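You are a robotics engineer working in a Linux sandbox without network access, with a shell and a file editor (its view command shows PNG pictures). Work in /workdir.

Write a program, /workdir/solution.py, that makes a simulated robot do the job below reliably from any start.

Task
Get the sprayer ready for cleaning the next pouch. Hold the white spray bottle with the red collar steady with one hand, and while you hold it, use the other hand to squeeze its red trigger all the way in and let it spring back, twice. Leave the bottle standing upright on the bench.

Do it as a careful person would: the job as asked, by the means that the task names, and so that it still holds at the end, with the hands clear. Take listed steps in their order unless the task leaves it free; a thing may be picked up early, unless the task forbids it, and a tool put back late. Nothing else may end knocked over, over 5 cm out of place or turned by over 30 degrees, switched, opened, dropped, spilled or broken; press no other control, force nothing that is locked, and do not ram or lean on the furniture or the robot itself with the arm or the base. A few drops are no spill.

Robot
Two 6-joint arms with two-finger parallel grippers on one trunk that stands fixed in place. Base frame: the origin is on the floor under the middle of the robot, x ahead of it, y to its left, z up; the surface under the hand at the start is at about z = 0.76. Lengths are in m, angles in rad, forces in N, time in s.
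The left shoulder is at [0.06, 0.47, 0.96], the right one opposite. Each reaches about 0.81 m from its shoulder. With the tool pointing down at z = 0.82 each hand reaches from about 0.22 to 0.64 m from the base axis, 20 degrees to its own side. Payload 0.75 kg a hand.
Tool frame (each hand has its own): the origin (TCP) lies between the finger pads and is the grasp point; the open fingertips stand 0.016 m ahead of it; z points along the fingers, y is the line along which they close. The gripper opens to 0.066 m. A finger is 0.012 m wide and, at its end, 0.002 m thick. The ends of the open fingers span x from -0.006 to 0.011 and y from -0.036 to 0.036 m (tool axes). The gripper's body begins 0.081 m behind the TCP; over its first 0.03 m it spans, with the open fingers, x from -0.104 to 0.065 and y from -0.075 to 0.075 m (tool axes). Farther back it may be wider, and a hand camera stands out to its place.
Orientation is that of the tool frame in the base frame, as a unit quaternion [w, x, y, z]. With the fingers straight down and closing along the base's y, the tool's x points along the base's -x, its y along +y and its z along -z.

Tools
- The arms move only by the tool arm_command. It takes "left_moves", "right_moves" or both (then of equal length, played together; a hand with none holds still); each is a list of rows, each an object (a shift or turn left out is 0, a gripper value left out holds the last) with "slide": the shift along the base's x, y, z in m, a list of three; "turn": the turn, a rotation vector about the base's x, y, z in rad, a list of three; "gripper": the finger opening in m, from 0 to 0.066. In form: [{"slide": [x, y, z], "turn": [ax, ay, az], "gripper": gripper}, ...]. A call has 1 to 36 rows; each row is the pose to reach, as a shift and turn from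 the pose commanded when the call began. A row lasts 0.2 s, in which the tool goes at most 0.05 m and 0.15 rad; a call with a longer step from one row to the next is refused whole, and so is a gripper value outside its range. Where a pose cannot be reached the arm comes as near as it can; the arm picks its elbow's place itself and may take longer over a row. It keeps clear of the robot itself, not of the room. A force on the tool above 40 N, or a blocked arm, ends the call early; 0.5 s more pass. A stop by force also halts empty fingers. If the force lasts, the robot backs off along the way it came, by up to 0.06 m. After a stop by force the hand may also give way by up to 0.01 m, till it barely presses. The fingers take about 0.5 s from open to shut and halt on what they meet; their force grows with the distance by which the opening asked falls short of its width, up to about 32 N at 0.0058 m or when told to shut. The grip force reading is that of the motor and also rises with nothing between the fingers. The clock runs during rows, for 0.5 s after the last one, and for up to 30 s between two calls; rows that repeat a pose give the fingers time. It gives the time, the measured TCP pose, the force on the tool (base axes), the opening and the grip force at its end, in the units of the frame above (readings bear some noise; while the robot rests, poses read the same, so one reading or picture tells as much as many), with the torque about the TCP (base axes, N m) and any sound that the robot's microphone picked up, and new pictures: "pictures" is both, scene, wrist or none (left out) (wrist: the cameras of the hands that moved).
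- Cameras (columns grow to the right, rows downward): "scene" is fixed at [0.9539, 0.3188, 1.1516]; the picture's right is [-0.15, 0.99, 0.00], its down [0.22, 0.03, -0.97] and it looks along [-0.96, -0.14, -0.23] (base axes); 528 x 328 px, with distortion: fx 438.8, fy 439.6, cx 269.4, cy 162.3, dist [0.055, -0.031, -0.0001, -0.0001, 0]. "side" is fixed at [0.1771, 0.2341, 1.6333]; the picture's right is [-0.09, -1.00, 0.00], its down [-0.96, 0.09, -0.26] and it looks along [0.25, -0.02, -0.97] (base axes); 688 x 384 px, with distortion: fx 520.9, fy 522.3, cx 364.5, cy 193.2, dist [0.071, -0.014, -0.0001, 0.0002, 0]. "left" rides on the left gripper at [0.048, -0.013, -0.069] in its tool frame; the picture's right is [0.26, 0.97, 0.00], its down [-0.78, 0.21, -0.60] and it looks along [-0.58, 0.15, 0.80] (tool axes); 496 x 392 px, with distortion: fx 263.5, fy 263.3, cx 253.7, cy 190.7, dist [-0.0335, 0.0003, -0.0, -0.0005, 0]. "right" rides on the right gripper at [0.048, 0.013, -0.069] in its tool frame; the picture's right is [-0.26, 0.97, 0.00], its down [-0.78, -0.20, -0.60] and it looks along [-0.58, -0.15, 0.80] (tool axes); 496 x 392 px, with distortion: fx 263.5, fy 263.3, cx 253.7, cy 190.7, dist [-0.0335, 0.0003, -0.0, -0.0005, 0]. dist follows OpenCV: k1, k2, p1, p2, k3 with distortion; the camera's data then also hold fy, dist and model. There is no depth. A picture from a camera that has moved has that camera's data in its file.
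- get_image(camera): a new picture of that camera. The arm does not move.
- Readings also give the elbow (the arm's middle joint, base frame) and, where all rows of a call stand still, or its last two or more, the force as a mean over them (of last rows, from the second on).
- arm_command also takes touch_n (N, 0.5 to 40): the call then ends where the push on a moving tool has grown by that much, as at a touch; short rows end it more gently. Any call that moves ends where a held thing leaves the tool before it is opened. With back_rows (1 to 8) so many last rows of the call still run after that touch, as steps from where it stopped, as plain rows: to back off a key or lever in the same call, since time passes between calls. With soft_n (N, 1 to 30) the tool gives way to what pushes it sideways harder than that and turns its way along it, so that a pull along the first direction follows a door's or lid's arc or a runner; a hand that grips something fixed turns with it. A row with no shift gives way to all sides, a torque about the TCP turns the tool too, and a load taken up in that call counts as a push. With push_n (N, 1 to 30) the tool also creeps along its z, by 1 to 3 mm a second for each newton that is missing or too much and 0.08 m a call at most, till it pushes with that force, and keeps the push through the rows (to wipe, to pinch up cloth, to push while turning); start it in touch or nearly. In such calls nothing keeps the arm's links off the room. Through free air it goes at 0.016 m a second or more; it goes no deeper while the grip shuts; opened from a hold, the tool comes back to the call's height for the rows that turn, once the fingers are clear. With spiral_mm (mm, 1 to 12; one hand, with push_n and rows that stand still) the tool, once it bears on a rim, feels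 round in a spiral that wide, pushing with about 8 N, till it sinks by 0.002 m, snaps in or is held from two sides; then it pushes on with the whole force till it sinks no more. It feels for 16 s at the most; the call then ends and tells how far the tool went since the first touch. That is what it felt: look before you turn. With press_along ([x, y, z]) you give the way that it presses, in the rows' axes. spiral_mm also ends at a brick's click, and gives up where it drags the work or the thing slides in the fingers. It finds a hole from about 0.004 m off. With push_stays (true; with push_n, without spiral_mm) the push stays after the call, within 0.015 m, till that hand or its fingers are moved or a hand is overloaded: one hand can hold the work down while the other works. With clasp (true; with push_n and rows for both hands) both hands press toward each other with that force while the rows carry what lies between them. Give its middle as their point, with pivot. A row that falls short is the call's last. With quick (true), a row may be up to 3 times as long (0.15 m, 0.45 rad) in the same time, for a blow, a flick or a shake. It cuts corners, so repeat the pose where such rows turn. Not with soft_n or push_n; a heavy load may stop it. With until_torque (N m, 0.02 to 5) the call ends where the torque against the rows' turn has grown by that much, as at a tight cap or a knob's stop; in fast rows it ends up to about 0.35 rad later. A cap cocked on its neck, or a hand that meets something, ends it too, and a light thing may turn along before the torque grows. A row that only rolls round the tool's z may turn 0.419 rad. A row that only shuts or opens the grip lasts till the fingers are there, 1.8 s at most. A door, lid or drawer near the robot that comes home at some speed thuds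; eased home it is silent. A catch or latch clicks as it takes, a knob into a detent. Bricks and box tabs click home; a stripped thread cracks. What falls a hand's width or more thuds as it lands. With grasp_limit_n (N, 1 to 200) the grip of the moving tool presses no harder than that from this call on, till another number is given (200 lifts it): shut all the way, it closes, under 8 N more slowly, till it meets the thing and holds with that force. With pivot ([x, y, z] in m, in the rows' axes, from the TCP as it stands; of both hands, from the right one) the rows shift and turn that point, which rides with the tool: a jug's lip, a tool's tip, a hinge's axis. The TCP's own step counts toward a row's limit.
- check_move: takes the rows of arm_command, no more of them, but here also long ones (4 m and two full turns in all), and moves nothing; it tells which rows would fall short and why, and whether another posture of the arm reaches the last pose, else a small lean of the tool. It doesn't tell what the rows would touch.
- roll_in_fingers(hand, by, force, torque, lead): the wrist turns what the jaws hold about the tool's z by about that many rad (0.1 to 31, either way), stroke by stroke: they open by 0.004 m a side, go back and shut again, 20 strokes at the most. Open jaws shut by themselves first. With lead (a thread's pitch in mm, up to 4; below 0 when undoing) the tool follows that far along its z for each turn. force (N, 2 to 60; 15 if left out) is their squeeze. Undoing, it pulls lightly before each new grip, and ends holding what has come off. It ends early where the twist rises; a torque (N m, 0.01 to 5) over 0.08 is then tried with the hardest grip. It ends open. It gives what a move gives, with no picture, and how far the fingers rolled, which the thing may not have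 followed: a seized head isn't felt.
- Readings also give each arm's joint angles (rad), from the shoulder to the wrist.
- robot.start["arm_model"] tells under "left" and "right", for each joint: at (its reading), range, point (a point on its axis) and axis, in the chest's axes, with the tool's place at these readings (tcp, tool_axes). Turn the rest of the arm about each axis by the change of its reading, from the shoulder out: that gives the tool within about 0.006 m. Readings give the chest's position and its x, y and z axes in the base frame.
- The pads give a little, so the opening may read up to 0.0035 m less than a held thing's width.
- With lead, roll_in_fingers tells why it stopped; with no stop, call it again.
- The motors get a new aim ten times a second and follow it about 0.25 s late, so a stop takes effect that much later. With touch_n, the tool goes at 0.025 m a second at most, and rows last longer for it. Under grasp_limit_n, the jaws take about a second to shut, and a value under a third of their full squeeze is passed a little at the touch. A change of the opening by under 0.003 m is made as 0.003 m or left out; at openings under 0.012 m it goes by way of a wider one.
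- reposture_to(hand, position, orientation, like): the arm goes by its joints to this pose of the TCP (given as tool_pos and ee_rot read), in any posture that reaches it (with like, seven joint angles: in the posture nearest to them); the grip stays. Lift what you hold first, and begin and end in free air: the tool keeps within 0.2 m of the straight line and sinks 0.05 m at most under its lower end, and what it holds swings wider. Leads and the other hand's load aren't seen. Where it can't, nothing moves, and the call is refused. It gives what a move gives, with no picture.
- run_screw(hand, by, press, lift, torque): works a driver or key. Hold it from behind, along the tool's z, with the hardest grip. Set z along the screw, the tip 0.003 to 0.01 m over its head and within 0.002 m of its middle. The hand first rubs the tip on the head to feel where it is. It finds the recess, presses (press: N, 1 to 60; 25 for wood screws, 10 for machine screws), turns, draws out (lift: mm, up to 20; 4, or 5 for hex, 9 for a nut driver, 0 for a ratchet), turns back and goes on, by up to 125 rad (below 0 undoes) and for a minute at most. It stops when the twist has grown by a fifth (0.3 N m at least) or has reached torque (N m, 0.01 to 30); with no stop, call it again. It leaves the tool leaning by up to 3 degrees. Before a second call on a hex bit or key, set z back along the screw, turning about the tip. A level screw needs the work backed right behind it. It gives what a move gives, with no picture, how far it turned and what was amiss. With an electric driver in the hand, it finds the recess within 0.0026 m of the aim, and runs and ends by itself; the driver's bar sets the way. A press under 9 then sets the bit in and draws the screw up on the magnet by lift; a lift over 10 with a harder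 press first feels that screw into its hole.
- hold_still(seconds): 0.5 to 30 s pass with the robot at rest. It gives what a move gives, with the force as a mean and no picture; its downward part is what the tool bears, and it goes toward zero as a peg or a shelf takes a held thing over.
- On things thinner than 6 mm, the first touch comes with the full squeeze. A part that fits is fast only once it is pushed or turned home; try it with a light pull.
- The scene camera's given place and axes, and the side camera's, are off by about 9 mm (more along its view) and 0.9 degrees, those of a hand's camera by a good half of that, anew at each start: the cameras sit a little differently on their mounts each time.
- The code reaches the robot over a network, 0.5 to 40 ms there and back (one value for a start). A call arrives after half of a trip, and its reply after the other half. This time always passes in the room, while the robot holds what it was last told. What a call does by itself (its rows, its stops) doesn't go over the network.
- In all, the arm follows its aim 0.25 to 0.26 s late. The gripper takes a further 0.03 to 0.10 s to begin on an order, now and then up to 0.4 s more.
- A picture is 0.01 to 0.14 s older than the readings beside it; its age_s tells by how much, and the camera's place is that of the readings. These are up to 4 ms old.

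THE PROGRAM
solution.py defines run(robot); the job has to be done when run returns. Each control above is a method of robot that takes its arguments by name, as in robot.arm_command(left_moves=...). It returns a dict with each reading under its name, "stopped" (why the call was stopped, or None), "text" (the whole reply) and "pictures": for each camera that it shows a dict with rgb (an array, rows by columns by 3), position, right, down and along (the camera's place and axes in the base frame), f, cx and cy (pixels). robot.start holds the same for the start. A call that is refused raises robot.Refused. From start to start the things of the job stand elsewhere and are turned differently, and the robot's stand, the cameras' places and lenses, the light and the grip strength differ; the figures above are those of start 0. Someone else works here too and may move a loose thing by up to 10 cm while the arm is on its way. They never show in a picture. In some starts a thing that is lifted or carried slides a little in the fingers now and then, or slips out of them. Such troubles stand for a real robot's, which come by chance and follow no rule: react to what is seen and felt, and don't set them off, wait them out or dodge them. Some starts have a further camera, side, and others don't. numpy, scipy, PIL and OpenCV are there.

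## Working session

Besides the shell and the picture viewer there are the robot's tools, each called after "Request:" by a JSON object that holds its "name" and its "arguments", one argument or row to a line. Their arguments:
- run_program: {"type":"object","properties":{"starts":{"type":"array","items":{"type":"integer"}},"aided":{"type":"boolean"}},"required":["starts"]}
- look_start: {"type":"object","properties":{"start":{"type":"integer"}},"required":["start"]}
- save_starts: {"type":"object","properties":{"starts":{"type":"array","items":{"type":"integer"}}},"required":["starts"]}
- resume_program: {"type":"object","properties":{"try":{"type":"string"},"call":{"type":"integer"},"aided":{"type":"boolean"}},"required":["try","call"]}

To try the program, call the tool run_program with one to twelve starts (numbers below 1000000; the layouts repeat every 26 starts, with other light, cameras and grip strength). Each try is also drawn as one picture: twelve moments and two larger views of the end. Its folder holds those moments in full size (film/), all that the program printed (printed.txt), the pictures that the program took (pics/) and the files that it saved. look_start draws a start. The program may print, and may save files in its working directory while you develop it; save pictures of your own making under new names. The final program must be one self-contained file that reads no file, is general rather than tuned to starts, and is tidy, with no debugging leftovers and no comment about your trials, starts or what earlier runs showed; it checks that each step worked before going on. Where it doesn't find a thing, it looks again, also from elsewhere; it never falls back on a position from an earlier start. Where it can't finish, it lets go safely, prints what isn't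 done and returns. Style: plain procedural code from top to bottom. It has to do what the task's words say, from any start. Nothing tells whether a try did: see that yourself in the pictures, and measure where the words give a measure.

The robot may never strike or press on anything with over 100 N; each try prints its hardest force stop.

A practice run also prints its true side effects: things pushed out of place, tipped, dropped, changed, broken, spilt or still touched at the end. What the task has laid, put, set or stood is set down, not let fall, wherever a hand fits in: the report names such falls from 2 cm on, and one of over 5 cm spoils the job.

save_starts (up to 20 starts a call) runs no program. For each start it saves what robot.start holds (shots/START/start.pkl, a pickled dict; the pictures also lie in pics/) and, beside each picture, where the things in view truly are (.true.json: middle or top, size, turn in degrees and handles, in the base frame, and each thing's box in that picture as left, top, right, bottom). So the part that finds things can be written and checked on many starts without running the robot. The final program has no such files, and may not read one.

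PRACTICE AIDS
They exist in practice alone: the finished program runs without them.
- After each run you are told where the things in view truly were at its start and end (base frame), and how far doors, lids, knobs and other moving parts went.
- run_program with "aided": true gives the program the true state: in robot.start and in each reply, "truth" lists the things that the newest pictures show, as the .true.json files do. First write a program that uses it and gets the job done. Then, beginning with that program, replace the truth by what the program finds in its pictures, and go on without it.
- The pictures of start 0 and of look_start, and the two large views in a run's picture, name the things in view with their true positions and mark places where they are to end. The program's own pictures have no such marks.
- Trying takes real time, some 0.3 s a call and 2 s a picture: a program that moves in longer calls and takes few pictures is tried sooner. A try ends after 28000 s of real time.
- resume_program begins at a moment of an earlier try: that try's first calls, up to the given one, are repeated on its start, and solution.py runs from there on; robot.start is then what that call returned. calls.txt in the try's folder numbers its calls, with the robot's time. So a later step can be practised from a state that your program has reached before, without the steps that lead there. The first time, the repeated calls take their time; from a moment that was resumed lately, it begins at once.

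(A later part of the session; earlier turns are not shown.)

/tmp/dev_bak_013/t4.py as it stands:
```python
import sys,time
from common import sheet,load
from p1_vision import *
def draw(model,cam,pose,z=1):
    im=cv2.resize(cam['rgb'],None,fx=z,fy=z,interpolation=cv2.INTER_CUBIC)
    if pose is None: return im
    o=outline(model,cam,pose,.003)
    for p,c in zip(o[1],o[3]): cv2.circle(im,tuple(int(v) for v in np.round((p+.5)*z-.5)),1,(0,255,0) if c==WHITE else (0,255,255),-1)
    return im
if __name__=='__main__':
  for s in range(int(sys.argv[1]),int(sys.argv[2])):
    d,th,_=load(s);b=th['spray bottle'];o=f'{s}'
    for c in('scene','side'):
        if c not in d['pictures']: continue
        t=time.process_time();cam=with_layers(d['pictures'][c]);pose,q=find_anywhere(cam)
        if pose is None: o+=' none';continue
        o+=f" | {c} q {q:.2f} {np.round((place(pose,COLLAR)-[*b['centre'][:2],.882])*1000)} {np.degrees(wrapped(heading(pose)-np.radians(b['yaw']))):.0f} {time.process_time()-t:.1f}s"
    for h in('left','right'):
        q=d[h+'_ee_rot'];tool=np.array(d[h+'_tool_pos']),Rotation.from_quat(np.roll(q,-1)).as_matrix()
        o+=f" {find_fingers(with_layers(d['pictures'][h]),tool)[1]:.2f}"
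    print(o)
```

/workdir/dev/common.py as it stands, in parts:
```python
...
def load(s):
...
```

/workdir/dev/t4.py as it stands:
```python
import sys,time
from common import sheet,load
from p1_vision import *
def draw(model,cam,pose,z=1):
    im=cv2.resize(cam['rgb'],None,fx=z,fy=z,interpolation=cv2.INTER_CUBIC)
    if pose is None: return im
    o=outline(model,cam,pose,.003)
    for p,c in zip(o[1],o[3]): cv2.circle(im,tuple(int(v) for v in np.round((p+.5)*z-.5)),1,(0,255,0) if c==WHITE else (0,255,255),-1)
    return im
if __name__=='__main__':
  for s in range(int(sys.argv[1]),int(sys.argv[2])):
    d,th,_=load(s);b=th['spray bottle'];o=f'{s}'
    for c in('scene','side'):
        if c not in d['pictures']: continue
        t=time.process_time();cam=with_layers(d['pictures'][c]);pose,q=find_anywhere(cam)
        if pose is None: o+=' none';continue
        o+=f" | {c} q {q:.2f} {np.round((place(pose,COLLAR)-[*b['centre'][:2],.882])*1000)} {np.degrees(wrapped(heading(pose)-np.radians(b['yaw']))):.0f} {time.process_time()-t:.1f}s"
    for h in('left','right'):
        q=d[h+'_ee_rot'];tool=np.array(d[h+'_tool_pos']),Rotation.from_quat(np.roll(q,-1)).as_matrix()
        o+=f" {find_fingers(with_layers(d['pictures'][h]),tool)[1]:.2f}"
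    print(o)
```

Request:
{"name": "run_program", "arguments": {
  "starts": [15,23,20,2,1,4,9,26,43,48],
  "aided": true
}}

```text
start 15: the program ran to its end; ended at 193 s after 156 calls; force stops 0; side effects: none; picture: runs/013_start15/film.png
truly, at the start (base frame, m): spray bottle middle [0.347, 0.232, 0.823], turned 161.0 degrees; spray trigger middle [0.312, 0.244, 0.895], turned to -0.0 degrees (shut 0.0, open 20.0); spray head middle [0.333, 0.237, 0.912], turned 161.0 degrees; tape roll on its spool middle [0.424, 0.419, 0.842], turned 94.0 degrees; teal plastic cup middle [0.408, 0.362, 0.831], turned -90.0 degrees; tape dispenser middle [0.43, 0.392, 0.805], turned -90.0 degrees; wooden toggle middle [0.321, 0.357, 0.762], turned -152.0 degrees; deep teal pouch middle [0.548, 0.332, 0.87]; tailor's chalk middle [0.357, 0.5, 0.763], turned -10.0 degrees; small toothbrush for seams middle [0.389, 0.51, 0.764], turned -16.0 degrees; navy wiping rag middle [0.455, 0.513, 0.763], its own corners [[0.384, 0.532, 0.763], [0.389, 0.476, 0.761], [0.501, 0.45, 0.761], [0.507, 0.567, 0.761]], 100% lying open; gas lighter middle [0.39, 0.585, 0.766], turned -111.0 degrees; kitchen scale tare button middle [0.634, -0.325, 0.779], slid to -0.0 (shut 0.0, open 0.002); slim red pouch middle [0.557, 0.208, 0.818]; lighter key middle [0.397, 0.621, 0.766], slid to -0.0 (shut 0.0, open 0.005); shallow teal pouch middle [0.627, 0.359, 0.82]
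truly, at the end (base frame, m): spray bottle middle [0.343, 0.242, 0.823], turned 162.0 degrees; spray trigger middle [0.308, 0.254, 0.895], turned to -0.0 degrees (shut 0.0, open 20.0); spray head middle [0.329, 0.247, 0.912], turned 162.0 degrees; teal plastic cup middle [0.408, 0.362, 0.831], turned -90.0 degrees; wooden toggle middle [0.321, 0.357, 0.762], turned -152.0 degrees; tape roll on its spool middle [0.424, 0.419, 0.842], turned 94.0 degrees; tape dispenser middle [0.43, 0.392, 0.805], turned -90.0 degrees; snippet of thread middle [0.339, 0.47, 0.76]; snippet of thread middle [0.326, 0.511, 0.76]; tailor's chalk middle [0.357, 0.5, 0.763], turned -10.0 degrees; deep teal pouch middle [0.548, 0.332, 0.87]; small toothbrush for seams middle [0.389, 0.51, 0.764], turned -16.0 degrees; slim red pouch middle [0.557, 0.208, 0.818]; navy wiping rag middle [0.455, 0.513, 0.763], its own corners [[0.384, 0.532, 0.763], [0.389, 0.476, 0.761], [0.501, 0.45, 0.761], [0.507, 0.567, 0.761]], 100% lying open; gas lighter middle [0.39, 0.585, 0.766], turned -111.0 degrees
truly, parts that move: spray trigger turns from 0 (shut) to 20 (open) degrees: -0 at the start, -0 to -0 on the way, -0 at the end; kitchen scale tare button slides from 0 (shut) to 2 (open) mm: -0 at the start, -0 to -0 on the way, -0 at the end; lighter key slides from 0 (shut) to 5 (open) mm: -0 at the start, -0 to -0 on the way, -0 at the end
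TROUBLE 34 hold_and_pump the right hand has lost sight of the bottle
TROUBLE 42 hold_and_pump the right hand has lost sight of the bottle
TROUBLE 73 hold_and_pump the right hand has lost sight of the bottle
TROUBLE 81 hold_and_pump the right hand has lost sight of the bottle
TROUBLE 110 hold_and_pump the right hand has lost sight of the bottle
TROUBLE 118 hold_and_pump the right hand has lost sight of the bottle
Not done: 0 of 2 strokes made; the right hand has lost sight of the bottle.

start 23: the program ran to its end; ended at 243 s after 194 calls; force stops 0; side effects: none; picture: runs/013_start23/film.png
truly, at the start (base frame, m): spray bottle middle [0.293, 0.211, 0.823], turned -134.0 degrees; spray trigger middle [0.267, 0.184, 0.895], turned to -0.0 degrees (shut 0.0, open 20.0); spray head middle [0.283, 0.2, 0.912], turned -134.0 degrees; tape roll on its spool middle [0.474, 0.419, 0.842], turned 94.0 degrees; teal plastic cup middle [0.458, 0.362, 0.831], turned -90.0 degrees; wooden toggle middle [0.371, 0.357, 0.762], turned -152.0 degrees; tape dispenser middle [0.48, 0.392, 0.805], turned -90.0 degrees; tailor's chalk middle [0.407, 0.5, 0.763], turned -10.0 degrees; small toothbrush for seams middle [0.439, 0.51, 0.764], turned -16.0 degrees; deep teal pouch middle [0.598, 0.332, 0.87]; gas lighter middle [0.44, 0.585, 0.766], turned -111.0 degrees; navy wiping rag middle [0.505, 0.513, 0.763], its own corners [[0.434, 0.532, 0.763], [0.439, 0.476, 0.761], [0.551, 0.45, 0.761], [0.557, 0.567, 0.761]], 100% lying open; slim red pouch middle [0.607, 0.207, 0.818]; lighter key middle [0.448, 0.621, 0.766], slid to -0.0 (shut 0.0, open 0.005); slim red pouch middle [0.607, 0.207, 0.779]
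truly, at the end (base frame, m): spray bottle middle [0.298, 0.207, 0.823], turned -135.0 degrees; spray trigger middle [0.271, 0.181, 0.895], turned to -0.0 degrees (shut 0.0, open 20.0); spray head middle [0.287, 0.197, 0.912], turned -135.0 degrees; wooden toggle middle [0.371, 0.357, 0.762], turned -152.0 degrees; teal plastic cup middle [0.458, 0.362, 0.831], turned -90.0 degrees; tape roll on its spool middle [0.474, 0.419, 0.842], turned 94.0 degrees; snippet of thread middle [0.389, 0.47, 0.76]; tape dispenser middle [0.48, 0.392, 0.805], turned -90.0 degrees; snippet of thread middle [0.376, 0.511, 0.76]; tailor's chalk middle [0.407, 0.5, 0.763], turned -10.0 degrees; small toothbrush for seams middle [0.439, 0.51, 0.764], turned -16.0 degrees; deep teal pouch middle [0.598, 0.332, 0.87]
truly, parts that move: spray trigger turns from 0 (shut) to 20 (open) degrees: -0 at the start, -0 to -0 on the way, -0 at the end; lighter key slides from 0 (shut) to 5 (open) mm: -0 at the start, -0 to -0 on the way, -0 at the end
TROUBLE 22 hold_and_pump the bottle has slipped
TROUBLE 59 hold_and_pump the right hand has lost sight of the bottle
TROUBLE 89 hold_and_pump the right hand has lost sight of the bottle
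TROUBLE 118 hold_and_pump the right hand has lost sight of the bottle
TROUBLE 147 hold_and_pump the right hand has lost sight of the bottle
TROUBLE 155 hold_and_pump the right hand has lost sight of the bottle
Not done: 0 of 2 strokes made; the right hand has lost sight of the bottle.

start 20: the program ran to its end; ended at 341 s after 281 calls; force stops 0; side effects: none; picture: runs/013_start20/film.png
truly, at the start (base frame, m): spray bottle middle [0.287, 0.213, 0.823], turned 67.0 degrees; spray trigger middle [0.302, 0.247, 0.895], turned to -0.0 degrees (shut 0.0, open 20.0); spray head middle [0.293, 0.227, 0.912], turned 67.0 degrees; tape roll on its spool middle [0.424, 0.419, 0.842], turned 94.0 degrees; teal plastic cup middle [0.408, 0.362, 0.831], turned -90.0 degrees; tape dispenser middle [0.43, 0.392, 0.805], turned -90.0 degrees; slim red pouch middle [0.557, 0.208, 0.818]; wooden toggle middle [0.321, 0.357, 0.762], turned -152.0 degrees; deep teal pouch middle [0.548, 0.332, 0.87]; tailor's chalk middle [0.357, 0.5, 0.763], turned -10.0 degrees; slim red pouch middle [0.557, 0.207, 0.779]; small toothbrush for seams middle [0.389, 0.51, 0.764], turned -16.0 degrees; gas lighter middle [0.39, 0.585, 0.766], turned -111.0 degrees; navy wiping rag middle [0.455, 0.513, 0.763], its own corners [[0.384, 0.532, 0.763], [0.389, 0.476, 0.761], [0.501, 0.45, 0.761], [0.507, 0.567, 0.761]], 100% lying open
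truly, at the end (base frame, m): spray bottle middle [0.291, 0.211, 0.823], turned 67.0 degrees; spray trigger middle [0.306, 0.245, 0.895], turned to -0.0 degrees (shut 0.0, open 20.0); spray head middle [0.297, 0.225, 0.912], turned 67.0 degrees; teal plastic cup middle [0.408, 0.362, 0.831], turned -90.0 degrees; wooden toggle middle [0.321, 0.357, 0.762], turned -152.0 degrees; tape roll on its spool middle [0.424, 0.419, 0.842], turned 94.0 degrees; tape dispenser middle [0.43, 0.392, 0.805], turned -90.0 degrees; snippet of thread middle [0.339, 0.47, 0.76]; tailor's chalk middle [0.357, 0.5, 0.763], turned -10.0 degrees; deep teal pouch middle [0.548, 0.332, 0.87]; small toothbrush for seams middle [0.389, 0.51, 0.764], turned -16.0 degrees; slim red pouch middle [0.557, 0.208, 0.818]; navy wiping rag middle [0.455, 0.513, 0.763], its own corners [[0.384, 0.532, 0.763], [0.389, 0.476, 0.761], [0.501, 0.45, 0.761], [0.507, 0.567, 0.761]], 100% lying open; gas lighter middle [0.39, 0.585, 0.766], turned -111.0 degrees
truly, parts that move: spray trigger turns from 0 (shut) to 20 (open) degrees: -0 at the start, -0 to -0 on the way, -0 at the end
TROUBLE 33 hold_and_pump the bottle stands badly for two hands
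TROUBLE 81 hold_and_pump the left hand has lost sight of the bottle
TROUBLE 110 hold_and_pump the left hand has lost sight of the bottle
TROUBLE 160 hold_and_pump the left hand has lost sight of the bottle
TROUBLE 210 hold_and_pump the left hand has lost sight of the bottle
TROUBLE 239 hold_and_pump the left hand has lost sight of the bottle
Not done: 0 of 2 strokes made; the left hand has lost sight of the bottle.

start 2: the program ran to its end; ended at 361 s after 304 calls; force stops 0; side effects: none; picture: runs/013_start2/film.png
truly, at the start (base frame, m): spray bottle middle [0.346, 0.247, 0.823], turned -54.0 degrees; spray trigger middle [0.368, 0.217, 0.895], turned to -0.0 degrees (shut 0.0, open 20.0); spray head middle [0.355, 0.235, 0.912], turned -54.0 degrees; tape roll on its spool middle [0.474, 0.469, 0.842], turned 94.0 degrees; teal plastic cup middle [0.458, 0.412, 0.831], turned -90.0 degrees; wooden toggle middle [0.371, 0.407, 0.762], turned -152.0 degrees; tape dispenser middle [0.48, 0.442, 0.805], turned -90.0 degrees; tailor's chalk middle [0.407, 0.55, 0.763], turned -10.0 degrees; deep teal pouch middle [0.598, 0.382, 0.87]; small toothbrush for seams middle [0.439, 0.56, 0.764], turned -16.0 degrees; navy wiping rag middle [0.505, 0.563, 0.763], its own corners [[0.434, 0.582, 0.763], [0.439, 0.526, 0.761], [0.551, 0.5, 0.761], [0.557, 0.617, 0.761]], 100% lying open; gas lighter middle [0.44, 0.635, 0.766], turned -111.0 degrees; lighter key middle [0.448, 0.671, 0.766], slid to -0.0 (shut 0.0, open 0.005); slim red pouch middle [0.607, 0.257, 0.818]; shallow teal pouch middle [0.677, 0.408, 0.82]; slim red pouch middle [0.607, 0.257, 0.779]
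truly, at the end (base frame, m): spray bottle middle [0.348, 0.25, 0.823], turned -54.0 degrees; spray trigger middle [0.37, 0.22, 0.895], turned to -0.0 degrees (shut 0.0, open 20.0); spray head middle [0.356, 0.238, 0.912], turned -54.0 degrees; wooden toggle middle [0.371, 0.407, 0.762], turned -152.0 degrees; teal plastic cup middle [0.458, 0.412, 0.831], turned -90.0 degrees; tape roll on its spool middle [0.474, 0.469, 0.842], turned 94.0 degrees; tape dispenser middle [0.48, 0.442, 0.805], turned -90.0 degrees; snippet of thread middle [0.389, 0.52, 0.76]; tailor's chalk middle [0.407, 0.55, 0.763], turned -10.0 degrees; deep teal pouch middle [0.598, 0.382, 0.87]
truly, parts that move: spray trigger turns from 0 (shut) to 20 (open) degrees: -0 at the start, -0 to -0 on the way, -0 at the end; lighter key slides from 0 (shut) to 5 (open) mm: -0 at the start, -0 to -0 on the way, -0 at the end
TROUBLE 49 hold_and_pump the left hand has lost sight of the bottle
TROUBLE 101 hold_and_pump the left hand has lost sight of the bottle
TROUBLE 151 hold_and_pump the left hand has lost sight of the bottle
TROUBLE 180 hold_and_pump the left hand has lost sight of the bottle
TROUBLE 232 hold_and_pump the left hand has lost sight of the bottle
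TROUBLE 261 hold_and_pump the left hand has lost sight of the bottle
Not done: 0 of 2 strokes made; the left hand has lost sight of the bottle.

start 1: the program ran to its end; ended at 168 s after 125 calls; force stops 0; side effects: none; picture: runs/013_start1/film.png
truly, at the start (base frame, m): spray bottle middle [0.4, -0.1, 0.823], turned -145.0 degrees; spray trigger middle [0.369, -0.121, 0.895], turned to -0.0 degrees (shut 0.0, open 20.0); spray head middle [0.387, -0.108, 0.912], turned -145.0 degrees; wooden toggle middle [0.585, -0.01, 0.762], turned 163.0 degrees; teal plastic cup middle [0.651, -0.067, 0.831], turned -135.0 degrees
truly, at the end (base frame, m): spray bottle middle [0.391, -0.095, 0.823], turned -145.0 degrees; spray trigger middle [0.361, -0.117, 0.895], turned to -0.0 degrees (shut 0.0, open 20.0); spray head middle [0.379, -0.104, 0.912], turned -145.0 degrees
truly, parts that move: spray trigger turns from 0 (shut) to 20 (open) degrees: -0 at the start, -0 to -0 on the way, -0 at the end
TROUBLE 40 hold_and_pump the right hand has lost sight of the bottle
TROUBLE 48 hold_and_pump the right hand has lost sight of the bottle
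TROUBLE 56 hold_and_pump the right hand has lost sight of the bottle
TROUBLE 64 hold_and_pump the right hand has lost sight of the bottle
TROUBLE 72 hold_and_pump the right hand has lost sight of the bottle
TROUBLE 80 hold_and_pump the right hand has lost sight of the bottle
Not done: 0 of 2 strokes made; the right hand has lost sight of the bottle.

start 4: the program ran to its end; ended at 131 s after 107 calls; force stops 0; side effects: none; picture: runs/013_start4/film.png
truly, at the start (base frame, m): spray bottle middle [0.391, 0.006, 0.823], turned 31.0 degrees; spray trigger middle [0.423, 0.025, 0.895], turned to -0.0 degrees (shut 0.0, open 20.0); spray head middle [0.404, 0.014, 0.912], turned 31.0 degrees; teal plastic cup middle [0.458, 0.462, 0.831], turned -90.0 degrees; slim red pouch middle [0.607, 0.308, 0.818]; wooden toggle middle [0.371, 0.457, 0.762], turned -152.0 degrees; deep teal pouch middle [0.598, 0.432, 0.87]; slim red pouch middle [0.607, 0.308, 0.779]; tape roll on its spool middle [0.474, 0.519, 0.842], turned 94.0 degrees
truly, at the end (base frame, m): spray bottle middle [0.389, 0.009, 0.823], turned 31.0 degrees; spray trigger middle [0.421, 0.029, 0.895], turned to -0.0 degrees (shut 0.0, open 20.0); wooden toggle middle [0.371, 0.457, 0.762], turned -152.0 degrees; spray head middle [0.402, 0.017, 0.912], turned 31.0 degrees; teal plastic cup middle [0.458, 0.462, 0.831], turned -90.0 degrees; tape roll on its spool middle [0.474, 0.519, 0.842], turned 94.0 degrees; tape dispenser middle [0.48, 0.492, 0.805], turned -90.0 degrees
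truly, parts that move: spray trigger turns from 0 (shut) to 20 (open) degrees: -0 at the start, -0 to -0 on the way, -0 at the end; kitchen scale tare button slides from 0 (shut) to 2 (open) mm: -0 at the start, -0 to -0 on the way, -0 at the end
TROUBLE 5 hold_and_pump the right hand has lost sight of the bottle
TROUBLE 40 hold_and_pump the right hand has lost sight of the bottle
TROUBLE 48 hold_and_pump the right hand has lost sight of the bottle
TROUBLE 56 hold_and_pump the right hand has lost sight of the bottle
TROUBLE 64 hold_and_pump the right hand has lost sight of the bottle
TROUBLE 72 hold_and_pump the right hand has lost sight of the bottle
Not done: 0 of 2 strokes made; the right hand has lost sight of the bottle.

start 9: the program ran to its end; ended at 162 s after 128 calls; force stops 0; side effects: none; picture: runs/013_start9/film.png
truly, at the start (base frame, m): spray bottle middle [0.357, 0.0, 0.823], turned 72.0 degrees; spray trigger middle [0.368, 0.035, 0.895], turned to -0.0 degrees (shut 0.0, open 20.0); spray head middle [0.362, 0.014, 0.912], turned 72.0 degrees; teal plastic cup middle [0.508, 0.362, 0.831], turned -90.0 degrees; wooden toggle middle [0.421, 0.357, 0.762], turned -152.0 degrees; tape roll on its spool middle [0.524, 0.419, 0.842], turned 94.0 degrees; tape dispenser middle [0.53, 0.392, 0.805], turned -90.0 degrees; deep teal pouch middle [0.648, 0.332, 0.87]; slim red pouch middle [0.657, 0.207, 0.818]; slim red pouch middle [0.657, 0.207, 0.779]
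truly, at the end (base frame, m): spray bottle middle [0.354, -0.002, 0.823], turned 73.0 degrees; spray trigger middle [0.365, 0.034, 0.895], turned to -0.0 degrees (shut 0.0, open 20.0); spray head middle [0.358, 0.013, 0.912], turned 73.0 degrees; wooden toggle middle [0.421, 0.357, 0.762], turned -152.0 degrees; teal plastic cup middle [0.508, 0.362, 0.831], turned -90.0 degrees; tape roll on its spool middle [0.524, 0.419, 0.842], turned 94.0 degrees; tape dispenser middle [0.53, 0.392, 0.805], turned -90.0 degrees; tailor's chalk middle [0.457, 0.5, 0.763], turned -10.0 degrees
truly, parts that move: spray trigger turns from 0 (shut) to 20 (open) degrees: -0 at the start, -0 to -0 on the way, -0 at the end
TROUBLE 30 hold_and_pump the right hand has lost sight of the bottle
TROUBLE 65 hold_and_pump the right hand has lost sight of the bottle
TROUBLE 73 hold_and_pump the right hand has lost sight of the bottle
TROUBLE 81 hold_and_pump the right hand has lost sight of the bottle
TROUBLE 89 hold_and_pump the right hand has lost sight of the bottle
TROUBLE 97 hold_and_pump the right hand has lost sight of the bottle
Not done: 0 of 2 strokes made; the right hand has lost sight of the bottle.
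TROUBLE 119 put_back the bottle has slipped

start 26: the program ran to its end; ended at 193 s after 158 calls; force stops 0; side effects: none; picture: runs/013_start26/film.png
truly, at the start (base frame, m): spray bottle middle [0.418, 0.201, 0.823], turned -141.0 degrees; spray trigger middle [0.389, 0.178, 0.895], turned to -0.0 degrees (shut 0.0, open 20.0); spray head middle [0.406, 0.192, 0.912], turned -141.0 degrees; teal plastic cup middle [0.508, 0.362, 0.831], turned -90.0 degrees; tape roll on its spool middle [0.524, 0.419, 0.842], turned 94.0 degrees; wooden toggle middle [0.421, 0.357, 0.762], turned -152.0 degrees; tape dispenser middle [0.53, 0.392, 0.805], turned -90.0 degrees; deep teal pouch middle [0.648, 0.332, 0.87]; tailor's chalk middle [0.457, 0.5, 0.763], turned -10.0 degrees; small toothbrush for seams middle [0.489, 0.51, 0.764], turned -16.0 degrees
truly, at the end (base frame, m): spray bottle middle [0.423, 0.206, 0.823], turned -141.0 degrees; spray trigger middle [0.394, 0.183, 0.895], turned to -0.0 degrees (shut 0.0, open 20.0); spray head middle [0.411, 0.197, 0.912], turned -141.0 degrees; wooden toggle middle [0.421, 0.357, 0.762], turned -152.0 degrees; teal plastic cup middle [0.508, 0.362, 0.831], turned -90.0 degrees; tape roll on its spool middle [0.524, 0.419, 0.842], turned 94.0 degrees; snippet of thread middle [0.439, 0.47, 0.76]; snippet of thread middle [0.426, 0.511, 0.76]; tape dispenser middle [0.53, 0.392, 0.805], turned -90.0 degrees; tailor's chalk middle [0.457, 0.5, 0.763], turned -10.0 degrees
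truly, parts that move: spray trigger turns from 0 (shut) to 20 (open) degrees: -0 at the start, -0 to -0 on the way, -0 at the end
TROUBLE 37 hold_and_pump the right hand has lost sight of the bottle
TROUBLE 45 hold_and_pump the right hand has lost sight of the bottle
TROUBLE 74 hold_and_pump the right hand has lost sight of the bottle
TROUBLE 82 hold_and_pump the right hand has lost sight of the bottle
TROUBLE 113 hold_and_pump the right hand has lost sight of the bottle
TROUBLE 121 hold_and_pump the right hand has lost sight of the bottle
Not done: 0 of 2 strokes made; the right hand has lost sight of the bottle.

start 43: the program ran to its end; ended at 220 s after 180 calls; force stops 0; side effects: none; picture: runs/013_start43/film.png
truly, at the start (base frame, m): spray bottle middle [0.313, 0.222, 0.823], turned -101.0 degrees; spray trigger middle [0.306, 0.186, 0.895], turned to -0.0 degrees (shut 0.0, open 20.0); spray head middle [0.31, 0.207, 0.912], turned -101.0 degrees; teal plastic cup middle [0.408, 0.362, 0.831], turned -90.0 degrees; tape roll on its spool middle [0.424, 0.419, 0.842], turned 94.0 degrees; wooden toggle middle [0.321, 0.357, 0.762], turned -152.0 degrees; tape dispenser middle [0.43, 0.392, 0.805], turned -90.0 degrees; deep teal pouch middle [0.548, 0.332, 0.87]; tailor's chalk middle [0.357, 0.5, 0.763], turned -10.0 degrees; small toothbrush for seams middle [0.389, 0.51, 0.764], turned -16.0 degrees; navy wiping rag middle [0.455, 0.513, 0.763], its own corners [[0.384, 0.532, 0.763], [0.389, 0.476, 0.761], [0.501, 0.45, 0.761], [0.507, 0.567, 0.761]], 100% lying open; slim red pouch middle [0.557, 0.208, 0.818]; gas lighter middle [0.39, 0.585, 0.766], turned -111.0 degrees; slim red pouch middle [0.557, 0.207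, 0.779]; shallow teal pouch middle [0.627, 0.358, 0.82]; lighter key middle [0.398, 0.621, 0.766], slid to -0.0 (shut 0.0, open 0.005)
truly, at the end (base frame, m): spray bottle middle [0.307, 0.215, 0.823], turned -102.0 degrees; spray trigger middle [0.299, 0.179, 0.895], turned to -0.0 degrees (shut 0.0, open 20.0); spray head middle [0.304, 0.2, 0.912], turned -102.0 degrees; teal plastic cup middle [0.408, 0.362, 0.831], turned -90.0 degrees; wooden toggle middle [0.321, 0.357, 0.762], turned -152.0 degrees; tape roll on its spool middle [0.424, 0.419, 0.842], turned 94.0 degrees; tape dispenser middle [0.43, 0.392, 0.805], turned -90.0 degrees; snippet of thread middle [0.339, 0.47, 0.76]; tailor's chalk middle [0.357, 0.5, 0.763], turned -10.0 degrees; deep teal pouch middle [0.548, 0.332, 0.87]; slim red pouch middle [0.557, 0.208, 0.818]
truly, parts that move: spray trigger turns from 0 (shut) to 20 (open) degrees: -0 at the start, -0 to -0 on the way, -0 at the end; lighter key slides from 0 (shut) to 5 (open) mm: -0 at the start, -0 to -0 on the way, -0 at the end
TROUBLE 34 hold_and_pump the right hand has lost sight of the bottle
TROUBLE 65 hold_and_pump the right hand has lost sight of the bottle
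TROUBLE 73 hold_and_pump the right hand has lost sight of the bottle
TROUBLE 102 hold_and_pump the right hand has lost sight of the bottle
TROUBLE 131 hold_and_pump the right hand has lost sight of the bottle
TROUBLE 140 hold_and_pump the right hand has lost sight of the bottle
Not done: 0 of 2 strokes made; the right hand has lost sight of the bottle.

start 48: the program ran to its end; ended at 168 s after 134 calls; force stops 0; side effects: none; picture: runs/013_start48/film.png
truly, at the start (base frame, m): spray bottle middle [0.5, 0.049, 0.823], turned -33.0 degrees; spray trigger middle [0.531, 0.029, 0.895], turned to -0.0 degrees (shut 0.0, open 20.0); spray head middle [0.513, 0.041, 0.912], turned -33.0 degrees; slim red pouch middle [0.557, 0.258, 0.818]; teal plastic cup middle [0.408, 0.412, 0.831], turned -90.0 degrees; deep teal pouch middle [0.548, 0.382, 0.87]; slim red pouch middle [0.557, 0.258, 0.779]; wooden toggle middle [0.321, 0.407, 0.762], turned -152.0 degrees; tape roll on its spool middle [0.424, 0.469, 0.842], turned 94.0 degrees; kitchen scale tare button middle [0.634, -0.275, 0.779], slid to -0.0 (shut 0.0, open 0.002); tape dispenser middle [0.43, 0.442, 0.805], turned -90.0 degrees
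truly, at the end (base frame, m): spray bottle middle [0.508, 0.06, 0.823], turned -33.0 degrees; spray trigger middle [0.54, 0.04, 0.895], turned to -0.0 degrees (shut 0.0, open 20.0); teal plastic cup middle [0.408, 0.412, 0.831], turned -90.0 degrees; wooden toggle middle [0.321, 0.407, 0.762], turned -152.0 degrees; tape roll on its spool middle [0.424, 0.469, 0.842], turned 94.0 degrees; tape dispenser middle [0.43, 0.442, 0.805], turned -90.0 degrees; deep teal pouch middle [0.548, 0.382, 0.87]; spray head middle [0.521, 0.052, 0.912], turned -33.0 degrees; tailor's chalk middle [0.357, 0.55, 0.763], turned -10.0 degrees; slim red pouch middle [0.557, 0.258, 0.818]; small toothbrush for seams middle [0.389, 0.56, 0.764], turned -16.0 degrees; slim red pouch middle [0.557, 0.258, 0.779]
truly, parts that move: spray trigger turns from 0 (shut) to 20 (open) degrees: -0 at the start, -0 to -0 on the way, -0 at the end; kitchen scale tare button slides from 0 (shut) to 2 (open) mm: -0 at the start, -0 to -0 on the way, -0 at the end
TROUBLE 37 hold_and_pump the right hand has lost sight of the bottle
TROUBLE 45 hold_and_pump the right hand has lost sight of the bottle
TROUBLE 74 hold_and_pump the right hand has lost sight of the bottle
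TROUBLE 82 hold_and_pump the right hand has lost sight of the bottle
TROUBLE 90 hold_and_pump the right hand has lost sight of the bottle
TROUBLE 98 hold_and_pump the right hand has lost sight of the bottle
Not done: 0 of 2 strokes made; the right hand has lost sight of the bottle.
```

```bash
cd /workdir; cat dev/views.py; grep -A6 -E '^(33|4) face' runs/013_start15/trace.txt runs/013_start4/trace.txt | cut -c1-200; grep -A8 -E '^(48|3[0-9]) face' runs/013_start2/trace.txt | cut -c1-200; python - <<'E'
import pickle,cv2,numpy as np
ims=[]
for s,n in ((15,34),(4,5),(1,40),(2,49),(20,81),(2,32)):
    L,V=pickle.load(open(f'/workdir/runs/013_start{s}/log.pkl','rb'))
    while L[n-1][0]!='get_image': n-=1
    im=np.array(list(L[n-1][1]['pictures'].values())[0]['rgb'])[...,::-1].copy();im=cv2.resize(im,(496,392));cv2.putText(im,f'{s}/{n}',(5,25),0,1,(0,255,255),2);ims.append(im)
cv2.imwrite('/tmp/a.png',np.vstack([np.hstack(ims[:3]),np.hstack(ims[3:])]))
E
```

```text
import sys,pickle
from common import sheet
from t4 import *
L,V=pickle.load(open(sys.argv[1]+'/log.pkl','rb'));ims=[];lab=[]
for n in map(int,sys.argv[2:]):
    v=[v for v in V if v[0].get('n')==n]
    if v: c,p,q=max(v,key=lambda v:v[2]);ims.append(draw(BOTTLE,c,p)[::-1,::-1]);lab.append(f"{n} {c['hand']} {q:.2f}")
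    else:
        for k,c in L[n-1][1]['pictures'].items(): ims.append(c['rgb'][::-1,::-1] if k in('left','right') else c['rgb'][:,(c['rgb'].shape[1]-496)//2:][:,:496]);lab.append(f'{n} {k}')
sheet(ims,min(3,len(ims)),'/tmp/a.png',lab)
runs/013_start15/trace.txt:33 face_bottle<hold  t=40.3 right [0.2931, 0.0974, 0.9996] F[-4.7, -14.4, 3.2] w=0.066 g=0.0  | bottle [0.348, 0.187, 0.823] 26.0 0
runs/013_start15/trace.txt-   34 fit right q=0.07 collar [0.3439, 0.1767, 0.8788] yaw 24.1 tilt 0.1 tips [-66.9, -44.2, 234.0]
runs/013_start15/trace.txt-   34 fit right q=0.43 collar [0.3252, 0.1993, 0.882] yaw 31.2 tilt 1.4 tips [-65.1, -65.6, 231.6]
runs/013_start15/trace.txt-   34 fit right q=0.27 collar [0.7254, 0.3348, 0.8336] yaw -116.0 tilt 0.1 tips [389.3, -282.6, 278.6]
runs/013_start15/trace.txt-   34 fit right q=0.22 collar [0.6443, 0.3093, 0.8393] yaw -2.4 tilt 0.2 tips [-334.1, -215.0, 274.4]
runs/013_start15/trace.txt-   34 fit right q=0.28 collar [0.5775, 0.1651, 0.8762] yaw 2.4 tilt 0.2 tips [-278.9, -44.2, 236.3]
runs/013_start15/trace.txt-   34 fit right q=0.27 collar [0.6759, 0.2014, 0.8443] yaw -2.8 tilt 0.1 tips [-370.0, -110.4, 268.7]
--
runs/013_start4/trace.txt:4 face_bottle<hold  t=6.8 right [0.3436, -0.0798, 1.0087] F[0.0, 3.6, 6.6] w=0.066 g=0.1  | bottle [0.391, 0.006, 0.823] 31.0 0
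runs/013_start4/trace.txt-   5 fit right q=0.09 collar [0.3682, -0.0196, 0.8918] yaw 27.0 tilt 0.3 tips [-38.1, -34.7, 230.0]
runs/013_start4/trace.txt-   5 fit right q=0.27 collar [0.447, 0.0468, 0.8825] yaw 33.7 tilt 0.2 tips [-143.9, -41.8, 239.3]
runs/013_start4/trace.txt-   5 fit right q=0.31 collar [0.5791, 0.1634, 0.8966] yaw 49.6 tilt 0.1 tips [-324.0, 24.9, 225.5]
runs/013_start4/trace.txt-   5 fit right q=0.34 collar [0.7163, 0.2082, 0.8602] yaw -7.0 tilt 0.1 tips [-329.9, -318.0, 261.9]
runs/013_start4/trace.txt-   5 fit right q=0.34 collar [0.7163, 0.21, 0.86] yaw -10.5 tilt 0.0 tips [-309.1, -339.8, 261.9]
runs/013_start4/trace.txt-   5 fit right q=0.31 collar [0.6679, 0.2451, 0.8493] yaw -69.5 tilt 0.1 tips [182.1, -406.7, 272.5]
31 face_bottle<hold  t=38.2 right [0.2889, 0.1208, 1.0002] F[-2.6, -15.6, 2.1] w=0.0659 g=0.1  | bottle [0.347, 0.205, 0.823] 22.0 0
   32 fit right q=0.13 collar [0.3429, 0.1962, 0.882] yaw 21.3 tilt 0.1 tips [-65.6, -43.4, 231.5]
   32 fit right q=0.66 collar [0.3521, 0.206, 0.8864] yaw 20.6 tilt 1.7 tips [-74.4, -52.0, 228.2]
33 face_bottle<hold  t=39.7 right [0.2939, 0.1366, 1.0092] F[-1.9, -15.5, 1.6] w=0.0659 g=0.0  | bottle [0.347, 0.205, 0.823] 22.0 0
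34 face_bottle<hold  t=41.6 right [0.2922, 0.1366, 0.9003] F[-0.8, 0.8, 5.2] w=0.0659 g=0.1  | bottle [0.347, 0.205, 0.823] 22.0 0
   35 fit right q=0.85 collar [0.342, 0.2059, 0.889] yaw 22.7 tilt 2.5 tips [-59.9, -38.3, 125.9]
36 approach<hold  t=43.0 right [0.2982, 0.1444, 0.878] F[-5.2, -14.3, 6.6] w=0.0659 g=0.1  | bottle [0.347, 0.205, 0.823] 22.0 0
   37 fit right q=0.83 collar [0.3405, 0.207, 0.8889] yaw 23.0 tilt 2.4 tips [-51.4, -33.8, 103.7]
38 approach<hold  t=44.4 right [0.3094, 0.1635, 0.8711] F[-5.4, -16.1, 5.9] w=0.0659 g=0.1  | bottle [0.347, 0.205, 0.823] 22.0 0
   39 fit right q=0.84 collar [0.3409, 0.2067, 0.8886] yaw 22.6 tilt 2.4 tips [-34.1, -20.2, 96.8]
40 approach<hold  t=45.8 right [0.3232, 0.1817, 0.8648] F[-6.2, -17.6, 7.4] w=0.0659 g=0.0  | bottle [0.347, 0.205, 0.823] 22.0 0
   41 fit right q=0.84 collar [0.3412, 0.2063, 0.8874] yaw 22.1 tilt 2.5 tips [-14.4, -8.3, 91.4]
42 approach<hold  t=47.4 right [0.3326, 0.1928, 0.8583] F[-6.6, -18.4, 7.7] w=0.0659 g=0.1  | bottle [0.347, 0.205, 0.823] 22.0 0
--
48 face_bottle<hold_and_pump  t=54.8 left [0.3235, 0.2864, 1.0103] F[1.0, -3.9, 5.6] w=0.0659 g=0.0  | bottle [0.347, 0.206, 0.823] 22.0 0
   49 fit left q=0.04 collar [0.3487, 0.1928, 0.8826] yaw 21.9 tilt 0.1 tips [11.3, 81.9, 241.6]
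   49 fit left q=0.15 collar [0.4536, 0.0888, 0.843] yaw 21.2 tilt 0.0 tips [-49.6, 216.9, 281.3]
PRINT TROUBLE 49 hold_and_pump the left hand has lost sight of the bottle
50 park<withdraw  t=58.8 left [0.1896, 0.2926, 1.0422] F[2.3, -0.6, -8.5] w=0.0659 g=0.0  | bottle [0.348, 0.206, 0.823] 22.0 0
51 grip<withdraw  t=60.3 right [0.3399, 0.2024, 0.854] F[-1.1, 0.5, 3.0] w=0.0659 g=0.0  | bottle [0.348, 0.206, 0.823] 22.0 0
52 withdraw<attempt  t=62.4 right [0.3149, 0.1712, 0.8658] F[6.7, 19.4, -10.9] w=0.0659 g=0.1  | bottle [0.348, 0.206, 0.823] 22.0 0
53 withdraw<attempt  t=64.7 right [0.2972, 0.1266, 1.0105] F[5.4, 16.9, -5.8] w=0.0659 g=0.0  | bottle [0.348, 0.206, 0.823] 22.0 0
54 park<withdraw  t=67.4 right [0.1896, -0.2885, 1.0462] F[4.6, 10.6, 4.8] w=0.0659 g=0.1  | bottle [0.348, 0.206, 0.823] 22.0 0
```

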